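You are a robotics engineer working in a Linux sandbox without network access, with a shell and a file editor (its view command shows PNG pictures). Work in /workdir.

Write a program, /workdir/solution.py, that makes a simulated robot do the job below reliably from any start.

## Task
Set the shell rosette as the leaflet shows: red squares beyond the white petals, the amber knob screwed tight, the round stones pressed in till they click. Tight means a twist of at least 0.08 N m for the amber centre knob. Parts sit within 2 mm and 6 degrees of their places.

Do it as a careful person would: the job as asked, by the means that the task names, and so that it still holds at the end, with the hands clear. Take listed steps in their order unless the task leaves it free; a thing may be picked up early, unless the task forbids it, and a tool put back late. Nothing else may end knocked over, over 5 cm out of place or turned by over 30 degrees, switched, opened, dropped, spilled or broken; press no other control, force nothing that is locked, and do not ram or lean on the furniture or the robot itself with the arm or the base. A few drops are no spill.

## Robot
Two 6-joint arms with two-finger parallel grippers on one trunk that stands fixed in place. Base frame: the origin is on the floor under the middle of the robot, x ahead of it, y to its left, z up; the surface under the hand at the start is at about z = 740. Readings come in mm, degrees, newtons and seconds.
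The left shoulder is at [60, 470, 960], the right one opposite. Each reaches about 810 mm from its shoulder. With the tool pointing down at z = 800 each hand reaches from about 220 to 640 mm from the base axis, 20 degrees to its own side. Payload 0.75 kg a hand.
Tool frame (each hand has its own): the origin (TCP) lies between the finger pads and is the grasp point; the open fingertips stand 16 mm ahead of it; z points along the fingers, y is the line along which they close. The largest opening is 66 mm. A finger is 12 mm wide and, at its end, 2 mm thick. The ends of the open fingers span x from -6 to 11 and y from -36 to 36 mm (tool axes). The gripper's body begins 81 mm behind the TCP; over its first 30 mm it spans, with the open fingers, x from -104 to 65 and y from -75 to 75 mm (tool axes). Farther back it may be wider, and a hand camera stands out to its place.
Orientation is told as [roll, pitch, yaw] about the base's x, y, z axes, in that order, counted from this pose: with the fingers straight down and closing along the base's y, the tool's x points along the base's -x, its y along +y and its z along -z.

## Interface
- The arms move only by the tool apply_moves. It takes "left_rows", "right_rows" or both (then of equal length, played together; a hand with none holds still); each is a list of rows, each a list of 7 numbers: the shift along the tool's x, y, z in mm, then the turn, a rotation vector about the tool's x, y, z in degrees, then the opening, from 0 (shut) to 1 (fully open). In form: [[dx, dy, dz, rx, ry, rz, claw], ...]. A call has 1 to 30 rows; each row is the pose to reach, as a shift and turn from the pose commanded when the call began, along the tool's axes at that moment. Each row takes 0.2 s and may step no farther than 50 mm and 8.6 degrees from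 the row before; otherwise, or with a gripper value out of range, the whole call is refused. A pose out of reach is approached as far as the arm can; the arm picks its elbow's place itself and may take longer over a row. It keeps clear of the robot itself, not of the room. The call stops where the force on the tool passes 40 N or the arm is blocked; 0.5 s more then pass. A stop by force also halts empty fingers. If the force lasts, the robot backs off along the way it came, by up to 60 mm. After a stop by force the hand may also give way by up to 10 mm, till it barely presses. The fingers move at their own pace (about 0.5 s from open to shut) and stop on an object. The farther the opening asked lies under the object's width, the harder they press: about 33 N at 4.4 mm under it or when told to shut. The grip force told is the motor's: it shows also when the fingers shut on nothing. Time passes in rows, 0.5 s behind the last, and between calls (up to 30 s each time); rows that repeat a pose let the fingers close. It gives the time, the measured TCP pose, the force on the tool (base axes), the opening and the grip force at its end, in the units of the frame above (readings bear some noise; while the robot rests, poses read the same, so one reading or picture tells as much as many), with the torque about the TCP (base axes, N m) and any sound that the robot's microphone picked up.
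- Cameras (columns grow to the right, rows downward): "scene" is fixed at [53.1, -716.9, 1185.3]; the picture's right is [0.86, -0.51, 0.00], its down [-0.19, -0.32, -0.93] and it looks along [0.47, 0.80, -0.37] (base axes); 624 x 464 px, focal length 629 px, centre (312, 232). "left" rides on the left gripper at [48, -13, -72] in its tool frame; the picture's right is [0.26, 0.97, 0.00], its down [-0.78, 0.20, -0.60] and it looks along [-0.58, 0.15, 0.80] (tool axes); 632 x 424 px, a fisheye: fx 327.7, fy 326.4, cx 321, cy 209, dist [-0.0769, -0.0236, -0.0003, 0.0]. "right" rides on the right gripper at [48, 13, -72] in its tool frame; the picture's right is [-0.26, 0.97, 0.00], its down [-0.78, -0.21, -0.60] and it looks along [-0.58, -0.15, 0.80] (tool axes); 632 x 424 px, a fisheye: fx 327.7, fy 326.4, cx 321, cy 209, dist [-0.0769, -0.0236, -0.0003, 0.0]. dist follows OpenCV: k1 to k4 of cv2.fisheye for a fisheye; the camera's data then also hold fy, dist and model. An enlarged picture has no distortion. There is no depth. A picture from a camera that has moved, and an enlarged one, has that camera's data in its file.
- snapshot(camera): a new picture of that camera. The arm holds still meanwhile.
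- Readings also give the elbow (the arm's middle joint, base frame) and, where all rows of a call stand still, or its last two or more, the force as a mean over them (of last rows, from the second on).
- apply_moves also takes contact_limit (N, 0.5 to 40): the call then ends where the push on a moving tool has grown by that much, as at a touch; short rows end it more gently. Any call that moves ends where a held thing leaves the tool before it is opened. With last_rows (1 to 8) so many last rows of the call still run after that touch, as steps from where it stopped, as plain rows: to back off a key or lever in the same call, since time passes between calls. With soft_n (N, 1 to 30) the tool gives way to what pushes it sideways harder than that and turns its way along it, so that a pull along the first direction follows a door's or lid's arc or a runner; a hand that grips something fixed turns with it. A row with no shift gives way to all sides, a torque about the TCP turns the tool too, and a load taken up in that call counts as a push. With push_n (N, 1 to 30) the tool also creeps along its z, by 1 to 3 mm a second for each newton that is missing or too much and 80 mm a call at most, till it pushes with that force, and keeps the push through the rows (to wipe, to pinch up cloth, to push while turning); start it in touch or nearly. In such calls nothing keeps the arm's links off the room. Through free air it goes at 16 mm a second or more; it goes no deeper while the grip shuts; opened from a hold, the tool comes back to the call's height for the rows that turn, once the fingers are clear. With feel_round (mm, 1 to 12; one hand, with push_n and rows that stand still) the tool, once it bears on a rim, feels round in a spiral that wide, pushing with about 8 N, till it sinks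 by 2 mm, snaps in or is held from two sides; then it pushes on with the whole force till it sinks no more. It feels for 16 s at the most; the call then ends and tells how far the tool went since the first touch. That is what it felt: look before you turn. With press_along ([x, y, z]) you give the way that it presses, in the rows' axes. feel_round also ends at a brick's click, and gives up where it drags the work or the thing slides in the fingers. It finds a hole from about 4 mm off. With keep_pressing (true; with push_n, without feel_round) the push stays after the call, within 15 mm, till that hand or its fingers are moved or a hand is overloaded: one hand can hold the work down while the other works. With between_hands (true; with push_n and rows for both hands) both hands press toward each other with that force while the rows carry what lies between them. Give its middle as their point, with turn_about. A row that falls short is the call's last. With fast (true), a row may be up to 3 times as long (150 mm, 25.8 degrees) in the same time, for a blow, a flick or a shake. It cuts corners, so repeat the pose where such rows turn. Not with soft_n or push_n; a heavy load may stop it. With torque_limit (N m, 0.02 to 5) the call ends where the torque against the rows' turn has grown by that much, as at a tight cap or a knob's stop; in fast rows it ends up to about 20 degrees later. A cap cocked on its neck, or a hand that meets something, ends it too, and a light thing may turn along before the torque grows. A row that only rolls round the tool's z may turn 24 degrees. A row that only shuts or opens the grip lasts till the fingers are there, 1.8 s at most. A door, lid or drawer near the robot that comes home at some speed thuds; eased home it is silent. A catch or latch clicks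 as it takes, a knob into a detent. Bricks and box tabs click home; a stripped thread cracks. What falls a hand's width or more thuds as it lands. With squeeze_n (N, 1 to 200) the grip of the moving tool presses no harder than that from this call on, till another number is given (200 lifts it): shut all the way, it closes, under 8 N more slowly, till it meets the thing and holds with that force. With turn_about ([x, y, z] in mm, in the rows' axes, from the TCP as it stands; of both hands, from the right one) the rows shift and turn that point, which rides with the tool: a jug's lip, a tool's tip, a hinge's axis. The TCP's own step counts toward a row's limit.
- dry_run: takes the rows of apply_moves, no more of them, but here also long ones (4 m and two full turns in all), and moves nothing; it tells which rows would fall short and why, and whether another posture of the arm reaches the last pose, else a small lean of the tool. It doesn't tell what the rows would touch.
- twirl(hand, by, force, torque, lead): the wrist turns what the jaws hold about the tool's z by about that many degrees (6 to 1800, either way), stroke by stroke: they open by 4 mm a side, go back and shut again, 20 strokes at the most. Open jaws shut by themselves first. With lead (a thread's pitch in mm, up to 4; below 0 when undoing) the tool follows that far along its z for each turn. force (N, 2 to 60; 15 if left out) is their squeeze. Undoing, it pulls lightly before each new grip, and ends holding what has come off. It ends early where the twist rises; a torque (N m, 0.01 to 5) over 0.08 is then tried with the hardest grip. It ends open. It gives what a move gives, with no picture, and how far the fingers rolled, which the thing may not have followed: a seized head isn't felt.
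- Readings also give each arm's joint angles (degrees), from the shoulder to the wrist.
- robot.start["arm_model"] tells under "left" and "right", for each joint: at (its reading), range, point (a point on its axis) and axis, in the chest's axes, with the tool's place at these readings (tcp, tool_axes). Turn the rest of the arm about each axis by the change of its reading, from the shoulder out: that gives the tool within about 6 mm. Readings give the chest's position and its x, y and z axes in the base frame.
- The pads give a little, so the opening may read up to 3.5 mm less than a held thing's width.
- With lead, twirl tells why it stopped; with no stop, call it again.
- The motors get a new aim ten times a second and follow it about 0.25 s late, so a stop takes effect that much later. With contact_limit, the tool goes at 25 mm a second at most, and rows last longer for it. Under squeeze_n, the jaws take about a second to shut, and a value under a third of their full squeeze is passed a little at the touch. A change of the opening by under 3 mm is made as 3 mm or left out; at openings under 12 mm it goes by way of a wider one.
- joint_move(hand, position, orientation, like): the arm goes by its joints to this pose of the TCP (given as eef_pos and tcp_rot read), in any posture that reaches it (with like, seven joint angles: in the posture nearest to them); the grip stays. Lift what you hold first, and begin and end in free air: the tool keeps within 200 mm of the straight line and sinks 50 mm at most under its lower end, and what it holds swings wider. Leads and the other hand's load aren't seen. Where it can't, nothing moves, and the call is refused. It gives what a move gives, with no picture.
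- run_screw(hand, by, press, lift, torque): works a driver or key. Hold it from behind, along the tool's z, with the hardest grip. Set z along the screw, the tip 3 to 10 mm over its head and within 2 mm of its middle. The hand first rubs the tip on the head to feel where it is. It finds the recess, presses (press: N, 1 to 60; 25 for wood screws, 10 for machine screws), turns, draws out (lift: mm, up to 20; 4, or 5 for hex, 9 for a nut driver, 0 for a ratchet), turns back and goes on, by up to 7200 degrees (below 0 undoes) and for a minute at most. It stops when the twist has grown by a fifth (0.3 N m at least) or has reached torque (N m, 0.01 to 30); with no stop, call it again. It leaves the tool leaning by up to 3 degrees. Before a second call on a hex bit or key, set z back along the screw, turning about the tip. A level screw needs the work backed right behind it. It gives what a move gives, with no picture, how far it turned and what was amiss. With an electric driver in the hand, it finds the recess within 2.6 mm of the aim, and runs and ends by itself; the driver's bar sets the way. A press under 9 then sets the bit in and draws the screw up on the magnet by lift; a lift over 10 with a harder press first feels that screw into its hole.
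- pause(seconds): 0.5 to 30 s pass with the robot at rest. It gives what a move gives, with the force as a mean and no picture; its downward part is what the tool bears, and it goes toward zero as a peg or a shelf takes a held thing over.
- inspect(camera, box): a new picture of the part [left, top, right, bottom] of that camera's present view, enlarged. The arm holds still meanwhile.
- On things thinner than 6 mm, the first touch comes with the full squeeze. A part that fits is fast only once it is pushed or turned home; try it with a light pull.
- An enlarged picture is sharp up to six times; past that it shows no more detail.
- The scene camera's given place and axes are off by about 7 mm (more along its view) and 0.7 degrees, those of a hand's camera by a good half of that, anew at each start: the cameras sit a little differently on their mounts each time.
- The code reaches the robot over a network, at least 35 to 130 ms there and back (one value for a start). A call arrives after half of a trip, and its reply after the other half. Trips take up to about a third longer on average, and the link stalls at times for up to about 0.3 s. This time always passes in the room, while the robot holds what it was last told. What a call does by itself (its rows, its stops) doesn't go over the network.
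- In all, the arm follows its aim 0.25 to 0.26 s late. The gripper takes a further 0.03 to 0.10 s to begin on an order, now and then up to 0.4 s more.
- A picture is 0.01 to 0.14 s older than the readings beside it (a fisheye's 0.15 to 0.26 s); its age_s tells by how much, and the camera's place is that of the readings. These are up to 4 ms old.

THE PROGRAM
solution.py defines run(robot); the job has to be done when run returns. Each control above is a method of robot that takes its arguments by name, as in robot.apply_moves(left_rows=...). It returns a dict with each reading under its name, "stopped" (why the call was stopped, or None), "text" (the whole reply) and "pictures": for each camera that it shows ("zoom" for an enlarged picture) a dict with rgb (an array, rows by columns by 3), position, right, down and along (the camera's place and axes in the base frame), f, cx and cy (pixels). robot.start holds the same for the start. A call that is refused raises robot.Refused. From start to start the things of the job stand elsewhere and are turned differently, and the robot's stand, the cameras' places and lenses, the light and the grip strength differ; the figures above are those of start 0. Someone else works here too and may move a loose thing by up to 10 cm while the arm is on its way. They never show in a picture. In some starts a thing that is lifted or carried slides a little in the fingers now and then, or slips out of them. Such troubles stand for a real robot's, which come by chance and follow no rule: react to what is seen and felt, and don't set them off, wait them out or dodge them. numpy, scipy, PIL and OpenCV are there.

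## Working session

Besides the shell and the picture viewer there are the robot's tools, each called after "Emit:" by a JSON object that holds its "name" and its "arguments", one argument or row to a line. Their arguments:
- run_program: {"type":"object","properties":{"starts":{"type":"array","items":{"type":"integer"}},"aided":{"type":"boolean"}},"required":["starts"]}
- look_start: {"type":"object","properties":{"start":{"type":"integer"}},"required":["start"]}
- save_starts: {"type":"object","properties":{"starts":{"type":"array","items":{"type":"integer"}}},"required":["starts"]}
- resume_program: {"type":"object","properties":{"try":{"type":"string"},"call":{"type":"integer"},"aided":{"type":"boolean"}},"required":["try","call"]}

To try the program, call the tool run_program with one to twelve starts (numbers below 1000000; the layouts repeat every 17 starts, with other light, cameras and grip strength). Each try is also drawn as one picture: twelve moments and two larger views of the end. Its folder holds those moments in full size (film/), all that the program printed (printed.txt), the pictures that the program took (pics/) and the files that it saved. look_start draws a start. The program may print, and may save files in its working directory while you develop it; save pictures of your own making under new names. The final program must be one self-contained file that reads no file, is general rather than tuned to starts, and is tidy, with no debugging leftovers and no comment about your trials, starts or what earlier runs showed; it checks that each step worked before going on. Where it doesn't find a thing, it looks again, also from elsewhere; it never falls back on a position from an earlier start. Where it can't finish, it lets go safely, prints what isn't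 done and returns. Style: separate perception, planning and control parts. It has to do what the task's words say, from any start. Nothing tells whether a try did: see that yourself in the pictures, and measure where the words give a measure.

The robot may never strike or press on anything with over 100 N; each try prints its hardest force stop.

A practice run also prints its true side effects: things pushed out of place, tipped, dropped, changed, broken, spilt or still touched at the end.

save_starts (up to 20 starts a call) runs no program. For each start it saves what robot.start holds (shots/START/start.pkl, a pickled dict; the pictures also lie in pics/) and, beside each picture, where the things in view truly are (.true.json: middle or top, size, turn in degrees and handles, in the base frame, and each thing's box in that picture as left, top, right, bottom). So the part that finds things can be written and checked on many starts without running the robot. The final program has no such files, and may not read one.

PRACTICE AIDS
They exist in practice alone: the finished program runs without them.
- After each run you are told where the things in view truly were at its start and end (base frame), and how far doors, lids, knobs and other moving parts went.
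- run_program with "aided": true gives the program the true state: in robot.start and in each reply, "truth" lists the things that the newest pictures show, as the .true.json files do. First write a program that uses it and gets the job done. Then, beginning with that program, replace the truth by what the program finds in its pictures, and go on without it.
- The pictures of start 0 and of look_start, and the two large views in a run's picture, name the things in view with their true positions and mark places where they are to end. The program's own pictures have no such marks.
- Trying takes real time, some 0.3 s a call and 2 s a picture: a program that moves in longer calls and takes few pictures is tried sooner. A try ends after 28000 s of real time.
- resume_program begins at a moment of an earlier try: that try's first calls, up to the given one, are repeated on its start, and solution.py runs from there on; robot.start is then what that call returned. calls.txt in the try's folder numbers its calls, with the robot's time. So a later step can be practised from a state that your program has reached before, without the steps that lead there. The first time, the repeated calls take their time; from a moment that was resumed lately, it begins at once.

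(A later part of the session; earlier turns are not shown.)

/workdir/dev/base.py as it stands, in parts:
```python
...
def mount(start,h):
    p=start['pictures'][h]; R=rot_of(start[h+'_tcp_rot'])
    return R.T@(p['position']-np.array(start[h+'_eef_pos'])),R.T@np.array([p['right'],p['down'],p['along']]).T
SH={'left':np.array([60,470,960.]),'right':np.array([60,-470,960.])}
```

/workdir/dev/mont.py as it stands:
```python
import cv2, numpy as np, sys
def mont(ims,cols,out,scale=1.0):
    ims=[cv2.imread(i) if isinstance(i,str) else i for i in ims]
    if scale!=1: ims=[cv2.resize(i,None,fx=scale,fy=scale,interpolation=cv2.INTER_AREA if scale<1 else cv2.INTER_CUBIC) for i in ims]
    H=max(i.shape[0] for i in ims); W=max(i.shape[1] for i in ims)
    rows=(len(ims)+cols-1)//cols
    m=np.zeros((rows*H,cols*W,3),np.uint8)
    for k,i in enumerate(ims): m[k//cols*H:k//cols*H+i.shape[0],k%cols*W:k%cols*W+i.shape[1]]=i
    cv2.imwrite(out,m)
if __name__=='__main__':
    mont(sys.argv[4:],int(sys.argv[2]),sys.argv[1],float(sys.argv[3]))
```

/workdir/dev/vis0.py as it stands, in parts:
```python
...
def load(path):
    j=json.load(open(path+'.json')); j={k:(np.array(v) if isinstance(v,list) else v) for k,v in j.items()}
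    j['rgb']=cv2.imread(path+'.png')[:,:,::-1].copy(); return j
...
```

Emit:
{"name": "run_program", "arguments": {
  "starts": [0,10,15],
  "aided": true
}}

```text
start 0: the program ran to its end; ended at 238 s after 164 calls; force stops 0; side effects: none; picture: runs/005_start0/film.png
truly, at the start (base frame, mm): round plaque middle [480.0, 35.0, 764.0], turned -91.0 degrees; white shell petal middle [447.0, 304.0, 757.0], turned 28.0 degrees; red square stone middle [499.0, -203.0, 757.0], turned 156.0 degrees; pink shell petal middle [375.0, 183.0, 757.0], turned 178.0 degrees; blue square stone middle [390.0, -97.0, 757.0], turned -70.0 degrees; white shell petal middle [358.0, 278.0, 757.0], turned -176.0 degrees; red square stone middle [383.0, -266.0, 757.0], turned -121.0 degrees; pink shell petal middle [551.0, 190.0, 757.0], turned -59.0 degrees; blue square stone middle [553.0, -134.0, 757.0], turned -77.0 degrees; white shell petal middle [581.0, 249.0, 757.0], turned 47.0 degrees; red square stone middle [516.0, -313.0, 747.0], turned -7.0 degrees; pink shell petal middle [435.0, 211.0, 757.0], turned -24.0 degrees; blue square stone middle [462.0, -116.0, 757.0], turned 70.0 degrees; teal round stone middle [324.0, 237.0, 757.0], turned -94.0 degrees; teal round stone middle [321.0, 150.0, 757.0], turned -91.0 degrees; teal round stone middle [289.0, 108.0, 757.0], turned 10.0 degrees
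truly, at the end (base frame, mm): round plaque middle [480.0, 35.0, 764.0], turned -91.0 degrees; white shell petal middle [447.0, 304.0, 757.0], turned 28.0 degrees; red square stone middle [499.0, -203.0, 757.0], turned 156.0 degrees; pink shell petal middle [375.0, 183.0, 757.0], turned 178.0 degrees; blue square stone middle [390.0, -97.0, 757.0], turned -70.0 degrees; white shell petal middle [358.0, 278.0, 757.0], turned -176.0 degrees; red square stone middle [383.0, -266.0, 757.0], turned -121.0 degrees; pink shell petal middle [551.0, 190.0, 757.0], turned -59.0 degrees; blue square stone middle [553.0, -134.0, 757.0], turned -77.0 degrees; white shell petal middle [581.0, 249.0, 757.0], turned 47.0 degrees; red square stone middle [516.0, -313.0, 747.0], turned -7.0 degrees; pink shell petal middle [435.0, 211.0, 757.0], turned -24.0 degrees; blue square stone middle [462.0, -116.0, 757.0], turned 70.0 degrees; teal round stone middle [324.0, 237.0, 757.0], turned -94.0 degrees; teal round stone middle [321.0, 150.0, 757.0], turned -91.0 degrees; teal round stone middle [289.0, 108.0, 757.0], turned 10.0 degrees
one []
13 158.6 [337.6, -34.4, 905.2] [-1.8, -37.6, 32.3] F [4.3, 12.7, -2.6] gap 66.1 0.1 None []
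14 160.9 [407.1, -118.4, 908.8] [7.3, -6.9, 16.8] F [-9.7, -8.8, -1.5] gap 66.1 0.1 None []
15 163.2 [317.8, -24.4, 924.0] [1.1, -4.8, -15.5] F [-6.2, -14.0, -2.0] gap 66.1 0.0 None []
16 167.1 [407.3, -135.7, 903.2] [-3.4, -37.5, 85.2] F [-1.1, -0.1, 0.9] gap 66.1 0.0 None []
17 169.8 [392.8, -24.5, 833.9] [5.4, -27.9, 27.1] F [-4.5, -7.9, 1.0] gap 66.1 0.1 None []
18 172.5 [354.7, -205.2, 911.1] [3.8, -21.9, 25.0] F [7.2, 7.7, -3.4] gap 66.1 0.1 None []
19 175.6 [419.6, -87.8, 891.2] [3.2, -27.0, 93.1] F [-10.1, -7.0, 0.4] gap 66.1 0.1 None []
20 178.5 [401.7, 31.2, 910.5] [3.7, -19.2, 34.8] F [-8.7, -16.0, -3.4] gap 66.1 0.0 None []
21 180.4 [424.4, 61.5, 841.3] [-3.0, -35.5, 23.5] F [-6.7, -15.9, 1.9] gap 66.1 0.0 None []
22 183.9 [433.0, -55.2, 904.1] [3.0, -22.1, 106.2] F [-12.9, -10.9, -1.1] gap 66.1 0.0 None []
23 187.2 [414.0, -122.1, 843.8] [-1.6, -13.8, 28.7] F [8.3, 8.5, -3.6] gap 66.1 0.0 None []
24 191.1 [456.1, -157.4, 940.1] [-4.3, -28.4, 132.5] F [-13.4, -5.7, -1.5] gap 66.1 0.1 None []
25 194.8 [366.9, -114.9, 867.6] [4.6, -21.2, 37.8] F [7.5, 7.0, -1.4] gap 66.1 0.0 None []
26 196.9 [261.1, -109.0, 898.3] [13.0, -32.8, 23.4] F [4.0, 8.2, -2.8] gap 66.1 0.1 None []
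27 200.0 [406.4, -46.6, 898.9] [-11.0, -10.9, 94.1] F [-9.4, -11.3, -0.6] gap 66.1 0.1 None []
28 203.3 [298.2, -51.8, 876.6] [-6.1, -31.9, 22.1] F [4.1, 7.5, -2.6] gap 66.1 0.1 None []
29 205.2 [349.1, -93.8, 859.9] [6.2, -38.9, 22.3] F [4.3, 9.3, -5.2] gap 66.1 0.0 None []
30 207.3 [344.7, -9.6, 928.0] [3.5, -22.4, 18.2] F [-5.7, -12.6, -1.7] gap 66.1 0.1 None []
31 210.0 [425.6, -102.9, 902.0] [4.6, -26.1, 68.1] F [-1.5, 0.0, -1.7] gap 66.1 0.1 None []
32 213.1 [322.0, 25.2, 896.7] [-13.4, -28.0, 6.4] F [-4.7, -18.6, -0.9] gap 66.1 0.0 None []
33 216.6 [347.2, -105.2, 869.0] [-3.0, -25.8, 82.8] F [6.0, 7.1, -4.3] gap 66.1 0.0 None []
34 220.9 [314.0, 3.3, 922.1] [7.5, -5.8, -31.4] F [-6.3, -14.6, -2.3] gap 66.1 0.1 None []
35 224.2 [359.3, -202.6, 876.7] [-7.6, -31.1, 48.1] F [5.9, 8.5, -3.7] gap 66.1 0.2 None []
36 226.7 [309.2, -35.7, 906.1] [2.6, -27.9, 34.7] F [-4.0, -10.8, -0.5] gap 66.1 0.1 None []
37 229.4 [361.7, -26.0, 854.9] [7.5, -20.5, -18.7] F [-7.2, -11.4, 0.7] gap 66.1 0.0 None []
38 232.5 [429.9, -196.5, 828.9] [7.1, -28.6, 48.5] F [7.3, 5.2, -4.4] gap 66.1 0.0 None []
39 234.8 [415.5, -137.1, 899.7] [-14.2, -23.1, 87.2] F [-0.5, 0.4, -6.0] gap 66.1 0.0 None []

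start 10: the program ran to its end; ended at 234 s after 164 calls; force stops 0; side effects: none; picture: runs/005_start10/film.png
truly, at the start (base frame, mm): round plaque middle [480.0, 77.0, 764.0], turned -90.0 degrees; white shell petal middle [455.0, 327.0, 757.0], turned -37.0 degrees; red square stone middle [476.0, -230.0, 757.0], turned -25.0 degrees; pink shell petal middle [394.0, 236.0, 757.0], turned -80.0 degrees; blue square stone middle [358.0, -97.0, 757.0], turned -94.0 degrees; white shell petal middle [389.0, 371.0, 757.0], turned 155.0 degrees; red square stone middle [414.0, -192.0, 757.0], turned -58.0 degrees; pink shell petal middle [558.0, 293.0, 757.0], turned -171.0 degrees; blue square stone middle [572.0, -62.0, 757.0], turned 45.0 degrees; white shell petal middle [531.0, 369.0, 757.0], turned -70.0 degrees; red square stone middle [583.0, -159.0, 757.0], turned 142.0 degrees; pink shell petal middle [465.0, 257.0, 757.0], turned 175.0 degrees; blue square stone middle [438.0, -61.0, 757.0], turned -65.0 degrees; teal round stone middle [326.0, 280.0, 757.0], turned 99.0 degrees; teal round stone middle [266.0, 192.0, 747.0], turned -17.0 degrees; teal round stone middle [286.0, 123.0, 757.0], turned 176.0 degrees
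truly, at the end (base frame, mm): round plaque middle [480.0, 77.0, 764.0], turned -90.0 degrees; white shell petal middle [455.0, 327.0, 757.0], turned -37.0 degrees; red square stone middle [476.0, -230.0, 757.0], turned -25.0 degrees; pink shell petal middle [394.0, 236.0, 757.0], turned -80.0 degrees; blue square stone middle [358.0, -97.0, 757.0], turned -94.0 degrees; white shell petal middle [389.0, 371.0, 757.0], turned 155.0 degrees; red square stone middle [414.0, -192.0, 757.0], turned -58.0 degrees; pink shell petal middle [558.0, 293.0, 757.0], turned -171.0 degrees; blue square stone middle [572.0, -62.0, 757.0], turned 45.0 degrees; white shell petal middle [531.0, 369.0, 757.0], turned -70.0 degrees; red square stone middle [583.0, -159.0, 757.0], turned 142.0 degrees; pink shell petal middle [465.0, 257.0, 757.0], turned 175.0 degrees; blue square stone middle [438.0, -61.0, 757.0], turned -65.0 degrees; teal round stone middle [326.0, 280.0, 757.0], turned 99.0 degrees; teal round stone middle [266.0, 192.0, 747.0], turned -17.0 degrees; teal round stone middle [286.0, 123.0, 757.0], turned 176.0 degrees
gap 66.0 0.0 None []
13 161.2 [328.3, -46.5, 890.7] [0.8, -21.0, 22.5] F [6.8, 10.8, -2.9] gap 66.0 0.0 None []
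14 163.6 [309.3, 36.8, 879.0] [7.4, -29.3, -27.4] F [-4.2, -15.8, -0.6] gap 66.0 0.1 None []
15 167.1 [371.2, -75.0, 911.5] [11.3, -23.5, 55.7] F [-0.8, 1.4, -7.0] gap 66.0 0.0 None []
16 169.5 [298.3, -124.4, 866.9] [5.8, -36.9, 14.9] F [3.0, 3.0, -0.9] gap 66.0 0.1 None []
17 172.2 [415.4, 21.7, 886.9] [2.7, -27.7, 27.3] F [-6.7, -12.7, -0.2] gap 66.0 0.0 None []
18 174.6 [255.0, -11.3, 862.1] [-9.2, -29.0, 1.9] F [1.7, 7.2, -2.3] gap 66.0 0.1 None []
19 177.1 [337.0, -34.2, 898.4] [-3.0, -36.7, 45.2] F [4.5, 11.0, -2.6] gap 66.0 0.1 None []
20 179.9 [315.4, -27.3, 940.4] [1.6, -5.5, -4.2] F [-6.8, -12.1, -1.7] gap 66.0 0.0 None []
21 183.7 [407.4, -135.1, 901.9] [-3.9, -37.5, 89.8] F [-6.9, -4.7, 0.7] gap 66.0 0.1 None []
22 186.2 [393.6, -23.3, 835.2] [4.0, -29.2, 43.0] F [-6.1, -10.1, 1.4] gap 66.0 0.1 None []
23 188.8 [419.3, -81.7, 882.5] [4.5, -27.1, 98.4] F [-11.3, -6.4, -0.3] gap 66.0 0.1 None []
24 191.1 [401.6, 30.0, 908.7] [3.4, -20.8, 62.2] F [-5.9, -9.5, -0.3] gap 66.0 0.0 None []
25 192.9 [425.2, 64.6, 845.8] [-7.1, -32.9, 66.5] F [2.1, 2.5, 4.2] gap 66.0 0.1 None []
26 195.6 [431.4, -56.8, 893.9] [5.1, -21.8, 113.0] F [-1.3, 0.0, -0.6] gap 66.0 0.0 None []
27 197.6 [460.1, -157.0, 915.6] [-1.5, -28.6, 132.4] F [13.4, 8.1, -3.1] gap 66.0 0.0 None []
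28 201.2 [259.9, -108.0, 904.1] [12.3, -35.1, 30.5] F [4.8, 7.2, -3.7] gap 66.0 0.0 None []
29 203.1 [295.2, -53.3, 896.7] [-5.3, -32.0, 31.3] F [-2.5, -8.6, -0.4] gap 66.0 0.0 None []
30 204.9 [349.1, -91.5, 853.9] [4.3, -39.3, 31.6] F [2.2, 5.6, -3.9] gap 66.0 0.0 None []
31 207.1 [347.0, -8.1, 920.4] [4.7, -22.4, 32.4] F [-5.9, -11.1, -1.2] gap 66.0 0.1 None []
32 209.5 [425.6, -103.7, 902.9] [4.9, -26.3, 72.2] F [-4.7, -2.3, -1.9] gap 66.0 0.2 None []
33 212.4 [320.7, 24.0, 898.2] [-13.5, -25.4, 20.3] F [-4.6, -14.2, -0.2] gap 66.0 0.0 None []
34 214.8 [311.0, 7.5, 889.3] [4.1, -6.7, -18.0] F [2.0, 4.8, -3.8] gap 66.0 0.2 None []
35 217.9 [361.1, -202.3, 889.2] [-7.5, -32.5, 51.3] F [5.7, 7.5, -3.4] gap 66.0 0.0 None []
36 220.3 [309.3, -38.6, 907.8] [2.9, -28.3, 45.3] F [-3.1, -7.8, -1.1] gap 66.0 0.0 None []
37 223.0 [363.0, -24.5, 854.2] [6.7, -21.9, -4.9] F [-6.4, -10.7, 0.5] gap 66.0 0.1 None []
38 226.6 [414.8, -131.8, 889.4] [-14.1, -22.2, 90.5] F [6.4, 5.9, -3.8] gap 66.0 0.1 None []
39 229.9 [282.4, -0.5, 887.8] [3.6, -33.9, 5.9] F [-2.1, -11.6, -0.1] gap 66.0 0.1 None []

start 15: the program ran to its end; ended at 230 s after 164 calls; force stops 0; side effects: none; picture: runs/005_start15/film.png
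truly, at the start (base frame, mm): round plaque middle [500.0, -41.0, 764.0], turned -92.0 degrees; white shell petal middle [450.0, 293.0, 747.0], turned 0.0 degrees; red square stone middle [494.0, -266.0, 757.0], turned 40.0 degrees; pink shell petal middle [376.0, 118.0, 757.0], turned -22.0 degrees; blue square stone middle [408.0, -200.0, 757.0], turned -61.0 degrees; white shell petal middle [358.0, 237.0, 757.0], turned 44.0 degrees; red square stone middle [404.0, -250.0, 757.0], turned 34.0 degrees; pink shell petal middle [564.0, 155.0, 757.0], turned -150.0 degrees; blue square stone middle [532.0, -225.0, 757.0], turned -75.0 degrees; white shell petal middle [542.0, 243.0, 757.0], turned 159.0 degrees; red square stone middle [528.0, -327.0, 757.0], turned -133.0 degrees; pink shell petal middle [442.0, 114.0, 757.0], turned 31.0 degrees; blue square stone middle [497.0, -227.0, 757.0], turned 110.0 degrees; teal round stone middle [313.0, 135.0, 757.0], turned -89.0 degrees; teal round stone middle [299.0, 84.0, 757.0], turned -124.0 degrees; teal round stone middle [326.0, -8.0, 757.0], turned 90.0 degrees
truly, at the end (base frame, mm): round plaque middle [500.0, -41.0, 764.0], turned -92.0 degrees; white shell petal middle [450.0, 293.0, 747.0], turned 0.0 degrees; red square stone middle [494.0, -266.0, 757.0], turned 40.0 degrees; pink shell petal middle [376.0, 118.0, 757.0], turned -22.0 degrees; blue square stone middle [408.0, -200.0, 757.0], turned -61.0 degrees; white shell petal middle [358.0, 237.0, 757.0], turned 44.0 degrees; red square stone middle [404.0, -250.0, 757.0], turned 34.0 degrees; pink shell petal middle [564.0, 155.0, 757.0], turned -150.0 degrees; blue square stone middle [532.0, -225.0, 757.0], turned -75.0 degrees; white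 shell petal middle [542.0, 243.0, 757.0], turned 159.0 degrees; red square stone middle [528.0, -327.0, 757.0], turned -133.0 degrees; pink shell petal middle [442.0, 114.0, 757.0], turned 31.0 degrees; blue square stone middle [497.0, -227.0, 757.0], turned 110.0 degrees; teal round stone middle [313.0, 135.0, 757.0], turned -89.0 degrees; teal round stone middle [299.0, 84.0, 757.0], turned -124.0 degrees; teal round stone middle [326.0, -8.0, 757.0], turned 90.0 degrees
 0.1 None []
13 154.0 [415.6, -243.4, 897.8] [8.0, -12.0, 24.0] F [8.8, 5.6, -2.4] gap 66.1 0.0 None []
14 156.3 [468.8, -296.8, 907.5] [-5.2, -27.1, 60.2] F [8.3, 3.2, 0.1] gap 66.1 0.1 None []
15 160.3 [343.2, 49.0, 905.1] [3.7, -36.6, -17.3] F [-5.6, -19.9, -0.5] gap 66.1 0.1 None []
16 162.1 [326.3, 38.8, 907.1] [-5.8, -41.5, -3.7] F [5.3, 21.4, -1.0] gap 66.1 0.0 None []
17 164.8 [403.7, -88.4, 849.2] [8.6, -23.9, 32.5] F [7.4, 9.2, -2.5] gap 66.1 0.1 None []
18 167.2 [341.9, -105.2, 914.7] [4.8, -33.0, 3.7] F [4.1, 5.8, -4.1] gap 66.1 0.0 None []
19 169.8 [455.9, -125.7, 906.9] [5.4, -3.6, 33.4] F [-12.3, -10.0, -1.6] gap 66.1 0.1 None []
20 172.8 [321.2, 42.6, 908.0] [0.3, -21.8, 24.9] F [-5.7, -14.9, -1.9] gap 66.1 0.0 None []
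21 175.6 [441.0, -101.4, 893.7] [2.4, -24.1, 48.6] F [9.5, 9.2, -2.8] gap 66.1 0.1 None []
22 178.4 [317.1, -218.9, 904.6] [-4.8, -33.0, 55.3] F [8.1, 5.6, -2.5] gap 66.1 0.1 None []
23 180.8 [356.2, -110.0, 888.3] [-3.0, -28.7, 60.8] F [-6.8, -8.4, 0.5] gap 66.1 0.1 None []
24 182.9 [374.2, -203.3, 876.2] [-6.9, -32.4, 36.8] F [5.4, 4.9, -3.9] gap 66.1 0.1 None []
25 185.1 [283.8, -183.7, 893.6] [-2.4, -28.1, 22.9] F [4.6, 6.1, -4.3] gap 66.1 0.1 None []
26 187.7 [312.9, -38.0, 907.3] [2.9, -26.2, 10.4] F [-3.9, -10.5, -0.8] gap 66.1 0.0 None []
27 190.6 [372.4, -23.0, 854.2] [6.6, -16.2, -52.9] F [-7.9, -13.4, -0.6] gap 66.1 0.0 None []
28 194.6 [449.2, -196.6, 832.0] [6.7, -28.3, 42.4] F [8.5, 6.0, -5.0] gap 66.1 0.0 None []
29 196.8 [429.7, -137.1, 898.3] [-11.3, -26.7, 70.7] F [-0.1, -0.6, -6.7] gap 66.1 0.1 None []
30 200.5 [288.0, 4.5, 890.1] [4.9, -32.3, -26.1] F [-2.7, -15.6, -0.7] gap 66.1 0.1 None []
31 203.1 [434.8, -16.8, 915.4] [-3.2, -16.1, 1.3] F [-11.8, -17.6, -2.8] gap 66.1 0.1 None []
32 205.7 [337.4, -45.2, 914.4] [5.5, -37.6, 31.9] F [6.4, 9.8, -3.4] gap 66.1 0.0 None []
33 208.4 [446.3, -208.1, 928.3] [-11.3, -41.5, 92.8] F [-7.8, -1.0, 0.1] gap 66.1 0.1 None []
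34 211.2 [321.6, -99.8, 906.6] [-1.1, -30.9, 37.4] F [-3.5, -9.8, 0.0] gap 66.1 0.1 None []
35 213.0 [285.6, -67.3, 908.7] [0.3, -27.1, 31.5] F [-2.5, -8.1, -0.3] gap 66.1 0.0 None []
36 214.8 [278.1, -54.3, 898.6] [-3.6, -28.2, 41.8] F [-1.3, -6.1, 2.1] gap 66.1 0.1 None []
37 217.5 [388.0, 9.7, 906.5] [4.6, -9.8, -9.1] F [-10.9, -16.2, -2.3] gap 66.1 0.2 None []
38 221.6 [409.9, -131.0, 904.8] [8.0, -15.6, 92.6] F [8.5, 7.6, -2.8] gap 66.1 0.1 None []
39 225.8 [419.5, -51.4, 930.6] [-5.2, -3.3, -6.4] F [-13.2, -17.6, -4.5] gap 66.1 0.0 None []
```

```bash
cd /workdir; cat > dev/p1.py <<'EOF'
import numpy as np, cv2, pickle
from scipy import ndimage as ndi
from scipy.optimize import least_squares
from scipy.spatial.transform import Rotation as Rot
def rotv(v): return Rot.from_rotvec(np.radians(v)).as_matrix()
def vecof(R): return Rot.from_matrix(R).as_rotvec(degrees=True)
def rotz(a): return rotv([0,0,a])
def frame(R=np.eye(3),p=(0,0,0)):
    T=np.eye(4); T[:3,:3]=R; T[:3,3]=p; return T
def inv(T): return frame(T[:3,:3].T,-T[:3,:3].T@T[:3,3])
def put(T,P): return np.asarray(P)@T[:3,:3].T+T[:3,3]
def nudge(T,x): return frame(rotv(x[3:6])@T[:3,:3],T[:3,3]+x[:3])
def samp(im,uv):
    sh=uv.shape[:-1]; m=uv.reshape(-1,sh[-1],2).astype(np.float32)
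    o=cv2.remap(im,m[...,0],m[...,1],cv2.INTER_LINEAR,borderMode=cv2.BORDER_REPLICATE)
    return o.reshape(sh+im.shape[2:])
SC=78/78.5
EGG=np.array([18.829,45.413,4.637,-1.287,-.209,.373,-.087,-.077,.098,-.012,-.035,.028,-.007,-.015])*SC
def egg(phi,a):
    k=np.arange(len(a)); h=np.cos(np.outer(phi,k))@a; dh=-(np.sin(np.outer(phi,k))*k)@a
    n=np.c_[np.cos(phi),np.sin(phi)]; t=np.c_[-np.sin(phi),np.cos(phi)]
    return n*h[:,None]+t*dh[:,None],n
def rims():
    phi=np.linspace(0,2*np.pi,360,endpoint=False)
    pp,_=egg(phi,EGG); s=np.r_[0,np.cumsum(np.linalg.norm(np.diff(pp,axis=0),axis=1))]
    PHI=np.interp(np.linspace(0,s[-1],40,endpoint=False),s,phi)
    ph=np.linspace(0,2*np.pi,28,endpoint=False); n=np.c_[np.cos(ph),np.sin(ph)]
    shapes=[(30,np.array([78,0])+13.385*SC*n,n)]
    P=[];N=[]
    for q in range(4):
        an=np.radians(45+90*q); nn=np.array([np.cos(an),np.sin(an)]); tt=np.array([-nn[1],nn[0]])
        for u in np.linspace(-7.5,7.5,6): P.append([84.686*SC,0]+nn*11.865*SC+tt*u); N.append(nn)
    shapes.append((0,np.array(P),np.array(N))); shapes.append((0,*egg(PHI,EGG)))
    P=[];N=[]
    for a0,p,n in shapes:
        for k in range(6):
            R=rotz(a0+60*k); P.append(np.c_[p,0*p[:,0]]@R.T); N.append(np.c_[n,0*p[:,0]]@R.T)
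    return np.vstack(P),np.vstack(N)
RIM,RIMN=rims()
class View:
    def __init__(s,p):
        s.rgb=p['rgb']; s.f=p['f']; s.c=np.array([p['cx'],p['cy']])
        u,_,vt=np.linalg.svd(np.array([p['right'],p['down'],p['along']]).T)
        s.T=frame(u@vt,p['position']); s.size=np.array(s.rgb.shape[1::-1])
    def px(s,c): return s.c+s.f*c[...,:2]/np.maximum(c[...,2:],1e-3)
    def ray(s,uv): return np.concatenate([(uv-s.c)/s.f,np.ones(uv.shape[:-1]+(1,))],-1)
    def inside(s,uv,m=2): return ((uv>m)&(uv<s.size-1-m)).all(-1)
def gold(v):
    r=v.rgb.astype(np.float32); return cv2.GaussianBlur(np.clip(r[...,1]-0.5*r[...,2],0,None)+20,(0,0),0.7)
def coarse(v,C,reach,yaws,scales):
    """C: plaque in camera"""
    G=np.log(gold(v)); n=110+int(reach)
    g=np.arange(-n,n,0.5); X,Y=np.meshgrid(g,g)
    c=put(C,np.stack([X,Y,0*X],-1)); uv=v.px(c)
    im=samp(G,uv); k=cv2.getStructuringElement(cv2.MORPH_ELLIPSE,(15,15))
    im=np.clip(cv2.morphologyEx(im,cv2.MORPH_TOPHAT,k),0,0.6)*v.inside(uv)
    im=cv2.resize(im.astype(np.float32),None,fx=.5,fy=.5,interpolation=cv2.INTER_AREA)
    im=cv2.GaussianBlur(im,(0,0),1.3)-cv2.GaussianBlur(im,(0,0),6)
    best=None; mid=RIM-RIMN*0.8
    for yaw in yaws:
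        for sc in scales:
            q=(mid@rotz(yaw).T*sc)[:,:2]
            tm=np.zeros((220,220),np.float32); tm[np.round(q[:,1]+110).astype(int),np.round(q[:,0]+110).astype(int)]=1
            _,val,_,l=cv2.minMaxLoc(cv2.matchTemplate(im,tm,cv2.TM_CCORR))
            if best is None or val>best[0]: best=(val,q+np.array(l)-int(reach)+0.25)
    c=put(C,np.c_[best[1],0*mid[:,0]]); ok=v.inside(v.px(c))&(c[:,2]>20)
    if ok.sum()<30: return None
    T=inv(C); d=c[ok]/np.linalg.norm(c[ok],axis=1)[:,None]
    def f(x):
        e=put(inv(nudge(T,x)),mid[ok]); return np.r_[(e-d*(e*d).sum(1)[:,None]).ravel(),x[3:5]*2]
    return inv(nudge(T,least_squares(f,np.zeros(6)).x))
def refine(v,C,ranges=(4,3,2.2,1.6,1.2,1.0)):
    G=gold(v); T=inv(C); r=v.rgb.astype(np.float32); warm=cv2.GaussianBlur((r[...,0]-r[...,2])/(r.sum(-1)+30),(0,0),1)
    for rng in ranges:
        s=np.linspace(-rng,rng,41); ds=s[1]-s[0]
        c=put(inv(T),RIM[:,None]+RIMN[:,None]*s[None,:,None]); uv=v.px(c)
        seen=v.inside(uv).all(1)&(c[:,0,2]>20)&(samp(warm,uv).min(1)>0.04)
        val=samp(G,uv); g=-ndi.gaussian_filter1d(val,max(1,0.25/ds),axis=1,order=1)/ds
        i=g[:,1:-1].argmax(1)+1; ar=np.arange(len(RIM)); a,b,cc=g[ar,i-1],g[ar,i],g[ar,i+1]
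        off=s[i]+ds*np.clip(0.5*(a-cc)/np.minimum(a-2*b+cc,-1e-6),-1,1)
        ok=seen&(b>0.2*val.mean(1))&(i>1)&(i<39)
        if ok.sum()<25: return None
        P,N=RIM[ok],RIMN[ok]; e=put(inv(T),P+N*off[ok,None])
        def f(x):
            M=nudge(T,x); d=e@M[:3,:3].T; Q=M[:3,3]-d*(M[2,3]/d[:,2])[:,None]
            return np.r_[((Q-P)*N).sum(1),x*0.01]
        res=least_squares(f,np.zeros(6),loss='cauchy',f_scale=rng/6,max_nfev=12); T=nudge(T,res.x)
    e=np.abs(res.fun[:-6])
    return inv(T),(e<0.3).sum(),seen.sum(),np.median(e)
EOF
cat > dev/cal1.py <<'EOF'
import sys,time; sys.path.insert(0,'/workdir/dev')
from p1 import *
out={}
for run in sys.argv[1:]:
    log=pickle.load(open(f'/workdir/runs/{run}/log.pkl','rb')); t=log[0][2]['truth'][0]
    W=frame(rotz(t['yaw']+90),[*t['centre'][:2],770]); st=None; data=[]
    for k,(name,kw,r) in enumerate(log):
        if 'left_eef_pos' in r: st=r
        if name=='inspect':
            v=View(r['pictures']['zoom']); t0=time.time()
            C=coarse(v,inv(v.T)@W,45,range(-12,13,3),(0.9,0.95,1,1.05,1.1)); o=refine(v,C) if C is not None else None
            if o is None or o[1]<0.5*o[2] or o[1]<80: print(run,k,'fail',o and o[1:]); continue
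            T=W@inv(o[0]); h=kw['camera']
            data.append(dict(k=k,h=h,T0=v.T,T=T,q=np.array(st[h+'_joint angles']),n=o[1],F=st[h+'_ft_force'],M=st[h+'_moment']))
    out[run]=(log[0][2]['arm_model'],data,log[0][2]); print(run,len(data),time.time()-t0,np.percentile([d['n'] for d in data],[0,10,50]))
pickle.dump(out,open('/workdir/tmp/cal.pkl','wb'))
EOF
python3 dev/cal1.py 005_start0 005_start10 005_start15
```

```text
005_start0 4 fail (np.int64(73), np.int64(522), np.float64(0.16046953246814055))
005_start0 10 fail (np.int64(156), np.int64(543), np.float64(0.1084897030917012))
005_start0 12 fail (np.int64(197), np.int64(552), np.float64(0.20225684897223659))
005_start0 14 fail (np.int64(164), np.int64(552), np.float64(0.0834786516804128))
005_start0 22 fail (np.int64(62), np.int64(450), np.float64(0.12368442333137092))
005_start0 24 fail (np.int64(240), np.int64(552), np.float64(0.18446196603785922))
005_start0 26 fail (np.int64(161), np.int64(547), np.float64(0.13189558053239786))
005_start0 32 fail (np.int64(65), np.int64(467), np.float64(0.19328926642218025))
005_start0 46 fail (np.int64(181), np.int64(488), np.float64(0.14848771090491053))
005_start0 54 fail (np.int64(90), np.int64(442), np.float64(0.1306445639524746))
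005_start0 68 fail (np.int64(269), np.int64(552), np.float64(0.1023261641308763))
005_start0 74 fail (np.int64(240), np.int64(538), np.float64(0.1070652483682962))
005_start0 76 fail (np.int64(255), np.int64(542), np.float64(0.20262956987917585))
005_start0 78 fail (np.int64(265), np.int64(552), np.float64(0.0915764268024651))
005_start0 85 fail (np.int64(27), np.int64(532), np.float64(0.13106272811305417))
005_start0 87 fail (np.int64(235), np.int64(539), np.float64(0.12749993440017185))
005_start0 91 fail (np.int64(24), np.int64(462), np.float64(0.11798771911911693))
005_start0 99 fail (np.int64(108), np.int64(552), np.float64(0.17297943733311066))
005_start0 105 fail (np.int64(114), np.int64(525), np.float64(0.09780669211894598))
005_start0 109 fail (np.int64(18), np.int64(458), np.float64(0.2677571578691428))
005_start0 113 fail (np.int64(129), np.int64(519), np.float64(0.16406982956812735))
005_start0 121 fail (np.int64(85), np.int64(519), np.float64(0.1203276765916247))
005_start0 129 fail (np.int64(248), np.int64(542), np.float64(0.14391641954981882))
005_start0 131 fail None
005_start0 143 fail (np.int64(223), np.int64(552), np.float64(0.101733161381907))
005_start0 155 fail (np.int64(185), np.int64(519), np.float64(0.1439951869217162))
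005_start0 159 fail (np.int64(170), np.int64(552), np.float64(0.14322316647552924))
005_start0 161 fail (np.int64(21), np.int64(542), np.float64(0.28860052819840365))
005_start0 52 0.18221616744995117 [255.  294.8 374. ]
005_start10 4 fail (np.int64(196), np.int64(552), np.float64(0.1364957132770903))
005_start10 10 fail (np.int64(230), np.int64(552), np.float64(0.08610261691559479))
005_start10 12 fail (np.int64(263), np.int64(552), np.float64(0.13216121982679305))
005_start10 18 fail (np.int64(166), np.int64(552), np.float64(0.22492946170361816))
005_start10 28 fail (np.int64(188), np.int64(552), np.float64(0.15693795819840323))
005_start10 36 fail (np.int64(106), np.int64(552), np.float64(0.15983836143805805))
005_start10 40 fail (np.int64(142), np.int64(552), np.float64(0.1717693117344903))
005_start10 48 fail (np.int64(235), np.int64(552), np.float64(0.1062084723429979))
005_start10 50 fail (np.int64(132), np.int64(552), np.float64(0.14136109350461448))
005_start10 56 fail (np.int64(127), np.int64(552), np.float64(0.12755048236040634))
005_start10 62 fail (np.int64(234), np.int64(552), np.float64(0.16844922560656297))
005_start10 64 fail (np.int64(101), np.int64(552), np.float64(0.16972960950063687))
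005_start10 66 fail (np.int64(151), np.int64(552), np.float64(0.17699973354575332))
005_start10 74 fail (np.int64(195), np.int64(552), np.float64(0.11911113878340085))
005_start10 78 fail (np.int64(197), np.int64(552), np.float64(0.10831407566313674))
005_start10 82 fail (np.int64(162), np.int64(552), np.float64(0.11213248327608982))
005_start10 89 fail (np.int64(167), np.int64(552), np.float64(0.13210058898720306))
005_start10 97 fail (np.int64(247), np.int64(552), np.float64(0.18857176826461092))
005_start10 101 fail (np.int64(72), np.int64(552), np.float64(0.15738866334598287))
005_start10 103 fail (np.int64(190), np.int64(549), np.float64(0.11249660606124373))
005_start10 107 fail (np.int64(109), np.int64(552), np.float64(0.1345788501657631))
005_start10 113 fail (np.int64(120), np.int64(552), np.float64(0.16887387520500202))
005_start10 117 fail (np.int64(106), np.int64(538), np.float64(0.13796935278862366))
005_start10 121 fail (np.int64(26), np.int64(552), np.float64(0.31951562140597695))
005_start10 125 fail (np.int64(235), np.int64(552), np.float64(0.09967397815696824))
005_start10 129 fail (np.int64(267), np.int64(552), np.float64(0.10734180188514131))
005_start10 145 fail (np.int64(161), np.int64(552), np.float64(0.08882642293268672))
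005_start10 153 fail (np.int64(206), np.int64(552), np.float64(0.103483502780025))
005_start10 155 fail (np.int64(110), np.int64(551), np.float64(0.1428065835618613))
005_start10 159 fail (np.int64(152), np.int64(552), np.float64(0.12047181393756984))
005_start10 50 0.17663240432739258 [278.  310.9 401. ]
005_start15 4 fail (np.int64(54), np.int64(339), np.float64(0.1156768321965073))
005_start15 10 fail (np.int64(24), np.int64(409), np.float64(0.20954765300846692))
005_start15 16 fail (np.int64(112), np.int64(283), np.float64(0.13001983522862823))
005_start15 30 fail (np.int64(227), np.int64(503), np.float64(0.15783334557345274))
005_start15 32 fail (np.int64(26), np.int64(542), np.float64(0.31180957013791605))
005_start15 54 fail (np.int64(209), np.int64(475), np.float64(0.18884359437408707))
005_start15 70 fail (np.int64(42), np.int64(464), np.float64(0.17052756776487848))
005_start15 85 fail (np.int64(138), np.int64(552), np.float64(0.13699051386973227))
005_start15 87 fail (np.int64(110), np.int64(552), np.float64(0.11728203957394287))
005_start15 89 fail (np.int64(266), np.int64(552), np.float64(0.17837246306219967))
005_start15 91 fail (np.int64(101), np.int64(552), np.float64(0.14157816509791366))
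005_start15 97 fail (np.int64(266), np.int64(552), np.float64(0.18172027659297377))
005_start15 105 fail (np.int64(259), np.int64(552), np.float64(0.09326385273332669))
005_start15 111 fail (np.int64(184), np.int64(552), np.float64(0.11559378712742557))
005_start15 113 fail (np.int64(150), np.int64(552), np.float64(0.09679400993448037))
005_start15 133 fail (np.int64(220), np.int64(552), np.float64(0.10154047247957924))
005_start15 139 fail (np.int64(199), np.int64(552), np.float64(0.11441975972263446))
005_start15 141 fail (np.int64(135), np.int64(552), np.float64(0.12168473197016377))
005_start15 62 0.16800308227539062 [213.  317.1 407.5]
```

```bash
cd /workdir; cat > tmp/t.py <<'EOF'
import sys,time; sys.path.insert(0,'/workdir/dev')
from p1 import *
from mont import mont
ims=[]
for run,ks in (('005_start0',(4,10,85)),('005_start10',(36,121)),('005_start15',(32,))):
    log=pickle.load(open(f'/workdir/runs/{run}/log.pkl','rb')); t=log[0][2]['truth'][0]
    W=frame(rotz(t['yaw']+90),[*t['centre'][:2],770])
    for k in ks:
        v=View(log[k][2]['pictures']['zoom']); C=coarse(v,inv(v.T)@W,45,range(-12,13,3),(0.9,0.95,1,1.05,1.1))
        im=v.rgb[:,:,::-1].copy()
        for u in v.px(put(C,RIM)): cv2.circle(im,tuple(np.round(u).astype(int)),1,(255,0,0),-1)
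        ims.append(im)
mont(ims,3,'/workdir/tmp/a.png',0.8)
EOF
python3 tmp/t.py
```

```text
(no output)
```

View /workdir/tmp/a.png

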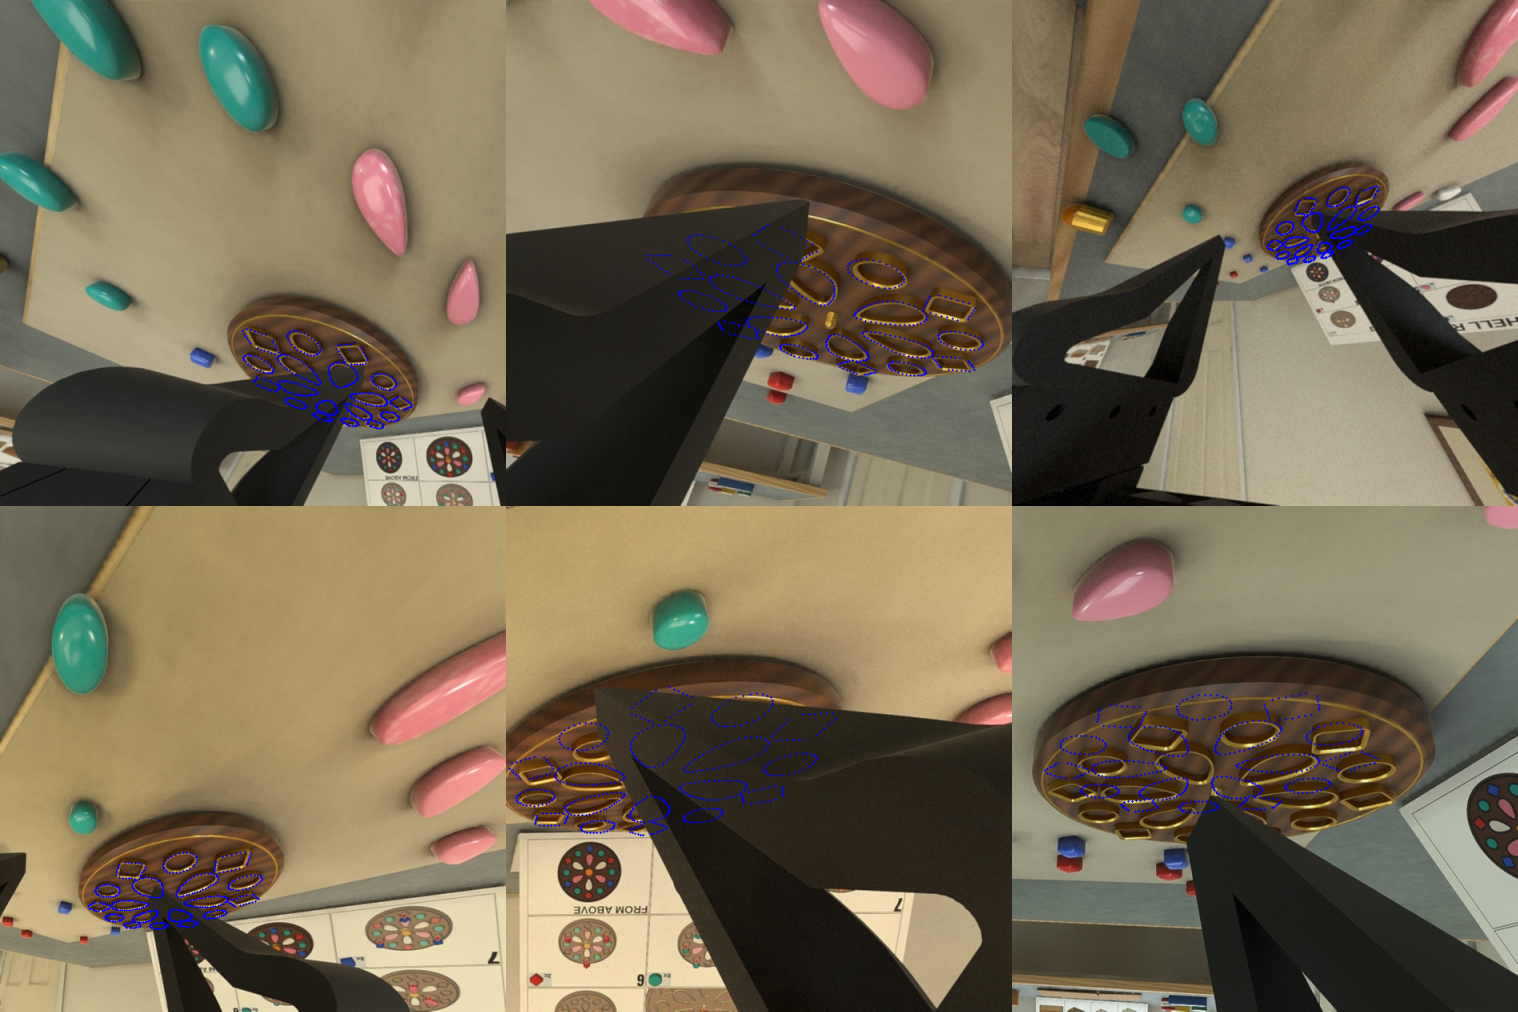

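```bash
cd /workdir; cat > dev/cal2.py <<'EOF'
import sys; sys.path.insert(0,'/workdir/dev')
from p1 import *
from base import rot_of
np.set_printoptions(precision=2,suppress=True,linewidth=170)
out=pickle.load(open('/workdir/tmp/cal.pkl','rb'))
J=[0,1,3,4,5,6]
def chain(am,q):
    T=np.eye(4); ax=[];pt=[]
    for j in J:
        a=np.array(am['axis'][j]); a/=np.linalg.norm(a); p=np.array(am['point'][j])+[0,0,960]
        ax.append(T[:3,:3]@a); pt.append(put(T,p))
        R=rotv(a*(q[j]-am['at'][j])); T=T@frame(R,p-R@p)
    return np.array(ax),np.array(pt),T@frame(np.array(am['tool_axes']).T,np.array(am['tcp'])+[0,0,960])
def bend(ax,pt,dq):
    T=np.eye(4)
    for a,p,d in zip(ax,pt,dq):
        R=rotv(a*d); T=T@frame(R,p-R@p)
    return T
def grav(ax,pt,tool):
    ms=[(1,0.8,(pt[1]+pt[2])/2),(2,0.3,pt[2]*0.7+pt[4]*0.3),(3,0.45,pt[2]*0.25+pt[4]*0.75),(5,0.8,put(tool,[-5,0,-110]))]
    return np.array([sum(np.cross(c-pt[j],[0,0,-9.81e-3*m])@ax[j] for k,m,c in ms if k>=j) for j in range(6)])
for run,(AM,data,st) in out.items():
  for h in ('left','right'):
    D=[d for d in data if d['h']==h]; am=AM[h]
    for d in D: d['ax'],d['pt'],d['tool']=chain(am,d['q']); d['g']=grav(d['ax'],d['pt'],d['tool'])
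    def err(x,d):
        dq=x[:6]+np.r_[0,x[12:17]]*d['g']
        T=bend(d['ax'],d['pt'],dq)@d['T0']@frame(rotv(x[9:12]),x[6:9]); T[:3,3]+=x[17:20]
        return np.r_[d['T'][:3,3]-T[:3,3],vecof(d['T'][:3,:3]@T[:3,:3].T)]
    print(run,h,len(D),'raw',np.mean([err(np.zeros(20),d) for d in D],0),np.std([err(np.zeros(20),d) for d in D],0))
    for name,sig in (('off',np.r_[[5]*6,[4]*3,[.5]*3,[1e-4]*5,[1]*3]),('off+g',np.r_[[5]*6,[4]*3,[.5]*3,[2]*5,[1]*3])):
        r=least_squares(lambda x:np.r_[np.concatenate([err(x,d)*[1,1,1,4,4,4] for d in D]),x/sig],np.zeros(20),loss='soft_l1')
        E=np.array([err(r.x,d) for d in D]); print('  ',name,r.x,'\n      rms',E.std(0))
    # residuals in joint space
    Q=[]
    for d,e in zip(D,E):
        Jm=np.array([np.r_[np.cross(a,d['T'][:3,3]-p)*np.pi/180,a] for a,p in zip(d['ax'],d['pt'])]).T
        Q.append(np.linalg.lstsq(Jm*np.array([1,1,1,4,4,4])[:,None],e*[1,1,1,4,4,4],rcond=1e-3)[0])
    print('      joint resid',np.std(Q,0))
    if run=='005_start15': print(np.sort(np.array(Q),0)[::3].T)
EOF
python3 dev/cal2.py
```

```text
005_start0 left 26 raw [-4.34  3.69  0.17  0.95 -0.2  -1.28] [2.59 4.76 1.07 0.24 0.25 0.18]
   off [ 0.31  0.55 -0.09 -0.69  0.26 -0.68 -3.01  0.76 -9.48 -0.06 -0.12 -0.03 -0.   -0.    0.   -0.   -0.    2.87  2.48 -1.2 ] 
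      rms [0.89 1.58 0.52 0.06 0.07 0.06]
   off+g [ 0.37  0.54  1.19 -0.67  0.26 -0.66 -3.03  0.59 -9.03 -0.12 -0.1  -0.02  0.02 -0.41  0.23  0.38 -0.13  2.87  3.17 -0.66] 
      rms [0.87 1.43 0.53 0.08 0.08 0.05]
      joint resid [0.17 0.32 0.59 0.11 0.32 0.18]
005_start0 right 26 raw [-0.85 10.48 -7.89 -2.03 -3.97  2.12] [3.49 3.47 2.82 1.2  0.96 0.92]
   off [ 1.81  0.29 -0.16 -5.7  -0.47  2.15  0.8  -0.66 10.51 -0.16 -0.15 -0.1  -0.   -0.    0.   -0.   -0.   -3.81  1.54 -1.02] 
      rms [1.35 0.97 0.71 0.07 0.09 0.05]
   off+g [ 1.77  0.12  1.57 -5.7  -0.44  2.1   0.69 -0.69 10.87 -0.2  -0.13 -0.08  0.03 -0.52  0.32 -0.   -0.1  -4.44  1.56 -0.66] 
      rms [1.22 0.88 0.64 0.08 0.09 0.03]
      joint resid [0.13 0.28 0.48 0.17 0.25 0.25]
005_start10 left 24 raw [-0.44  5.21  0.55  0.42 -0.24  0.18] [1.86 1.64 0.62 0.32 0.65 0.27]
   off [ 0.08  0.54 -0.32 -0.74  0.37  0.62  2.52  2.72 -3.62 -0.48 -0.06 -0.1  -0.   -0.    0.   -0.   -0.   -0.8   2.56 -0.53] 
      rms [0.94 1.1  0.59 0.04 0.06 0.05]
   off+g [ 0.11  0.45  0.57 -0.72  0.4   0.62  2.57  2.57 -3.36 -0.5  -0.03 -0.08  0.02 -0.29  0.07  0.1  -0.07 -0.84  2.91 -0.39] 
      rms [0.91 1.04 0.58 0.04 0.07 0.04]
      joint resid [0.16 0.18 0.25 0.2  0.14 0.25]
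005_start10 right 26 raw [-8.57  1.91 -3.45 -1.16 -2.81  1.67] [2.29 3.95 1.02 0.74 0.81 0.57]
   off [ 1.19  0.44  0.04 -3.7  -0.53  1.12  3.1  -0.7  -5.4  -0.8   0.04  0.    0.   -0.    0.   -0.   -0.   -1.31  0.22 -1.48] 
      rms [1.21 1.18 0.86 0.1  0.08 0.1 ]
   off+g [ 1.17 -0.2   3.18 -3.69 -0.48  1.08  2.86 -1.62 -4.75 -0.81  0.06  0.02  0.09 -0.92  0.3   0.27 -0.04 -1.75  0.26 -0.87] 
      rms [1.04 0.94 0.99 0.08 0.11 0.07]
      joint resid [0.14 0.26 0.39 0.27 0.19 0.33]
005_start15 left 33 raw [-12.36   4.63  -0.75   0.42  -1.22  -0.21] [3.03 4.38 1.3  0.59 0.41 0.43]
   off [  0.47   0.23   0.14  -2.14  -0.72   1.38   1.56  -1.08 -11.11   0.08   0.03  -0.04  -0.    -0.     0.    -0.    -0.    -4.8    0.09  -2.02] 
      rms [1.19 1.4  0.61 0.07 0.08 0.05]
   off+g [  0.51  -0.21   2.16  -2.15  -0.67   1.4    1.71  -2.19 -10.01   0.02   0.02  -0.04   0.06  -0.59   0.37   0.33  -0.04  -4.77   0.42  -0.95] 
      rms [1.17 1.17 0.47 0.08 0.1  0.03]
      joint resid [0.15 0.23 0.36 0.86 0.2  0.82]
[[-0.29 -0.2  -0.16 -0.1  -0.07 -0.02  0.02  0.06  0.12  0.17  0.2 ]
 [-0.44 -0.25 -0.13 -0.08 -0.02  0.06  0.09  0.12  0.2   0.25  0.39]
 [-0.92 -0.59 -0.37 -0.35 -0.16 -0.06  0.01  0.05  0.11  0.24  0.45]
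 [-4.95 -0.19 -0.09 -0.06 -0.01  0.02  0.03  0.04  0.07  0.11  0.15]
 [-0.32 -0.11 -0.1  -0.07 -0.04  0.01  0.06  0.14  0.18  0.25  0.33]
 [-0.35 -0.25 -0.2  -0.16 -0.07 -0.    0.02  0.05  0.13  0.24  0.38]]
005_start15 right 29 raw [-7.5  -1.31 -3.53 -0.16 -1.34  0.74] [3.33 2.78 0.77 0.32 0.38 0.29]
   off [ 0.71  0.41 -0.51 -1.46 -0.17  0.62 -2.97 -1.39 -5.16 -0.36  0.04  0.08 -0.   -0.    0.    0.    0.   -2.56 -1.58 -3.48] 
      rms [1.11 1.27 0.67 0.04 0.04 0.05]
   off+g [ 0.73  0.35  1.77 -1.47 -0.2   0.63 -2.96 -2.03 -4.41 -0.44  0.04  0.09  0.03 -0.69  0.32  0.2   0.   -2.79 -2.11 -2.  ] 
      rms [1.04 1.08 0.66 0.07 0.06 0.03]
      joint resid [0.14 0.24 0.41 0.13 0.22 0.22]
[[-0.23 -0.15 -0.12 -0.1  -0.05 -0.03  0.06  0.08  0.16  0.22]
 [-0.45 -0.26 -0.15 -0.1  -0.01  0.04  0.07  0.27  0.3   0.41]
 [-0.94 -0.72 -0.26 -0.16 -0.09  0.01  0.1   0.13  0.32  0.52]
 [-0.17 -0.1  -0.07 -0.05 -0.    0.02  0.05  0.07  0.12  0.2 ]
 [-0.33 -0.15 -0.11 -0.05  0.    0.01  0.08  0.18  0.31  0.51]
 [-0.71 -0.26 -0.2  -0.15 -0.12 -0.05  0.05  0.11  0.14  0.27]]
```

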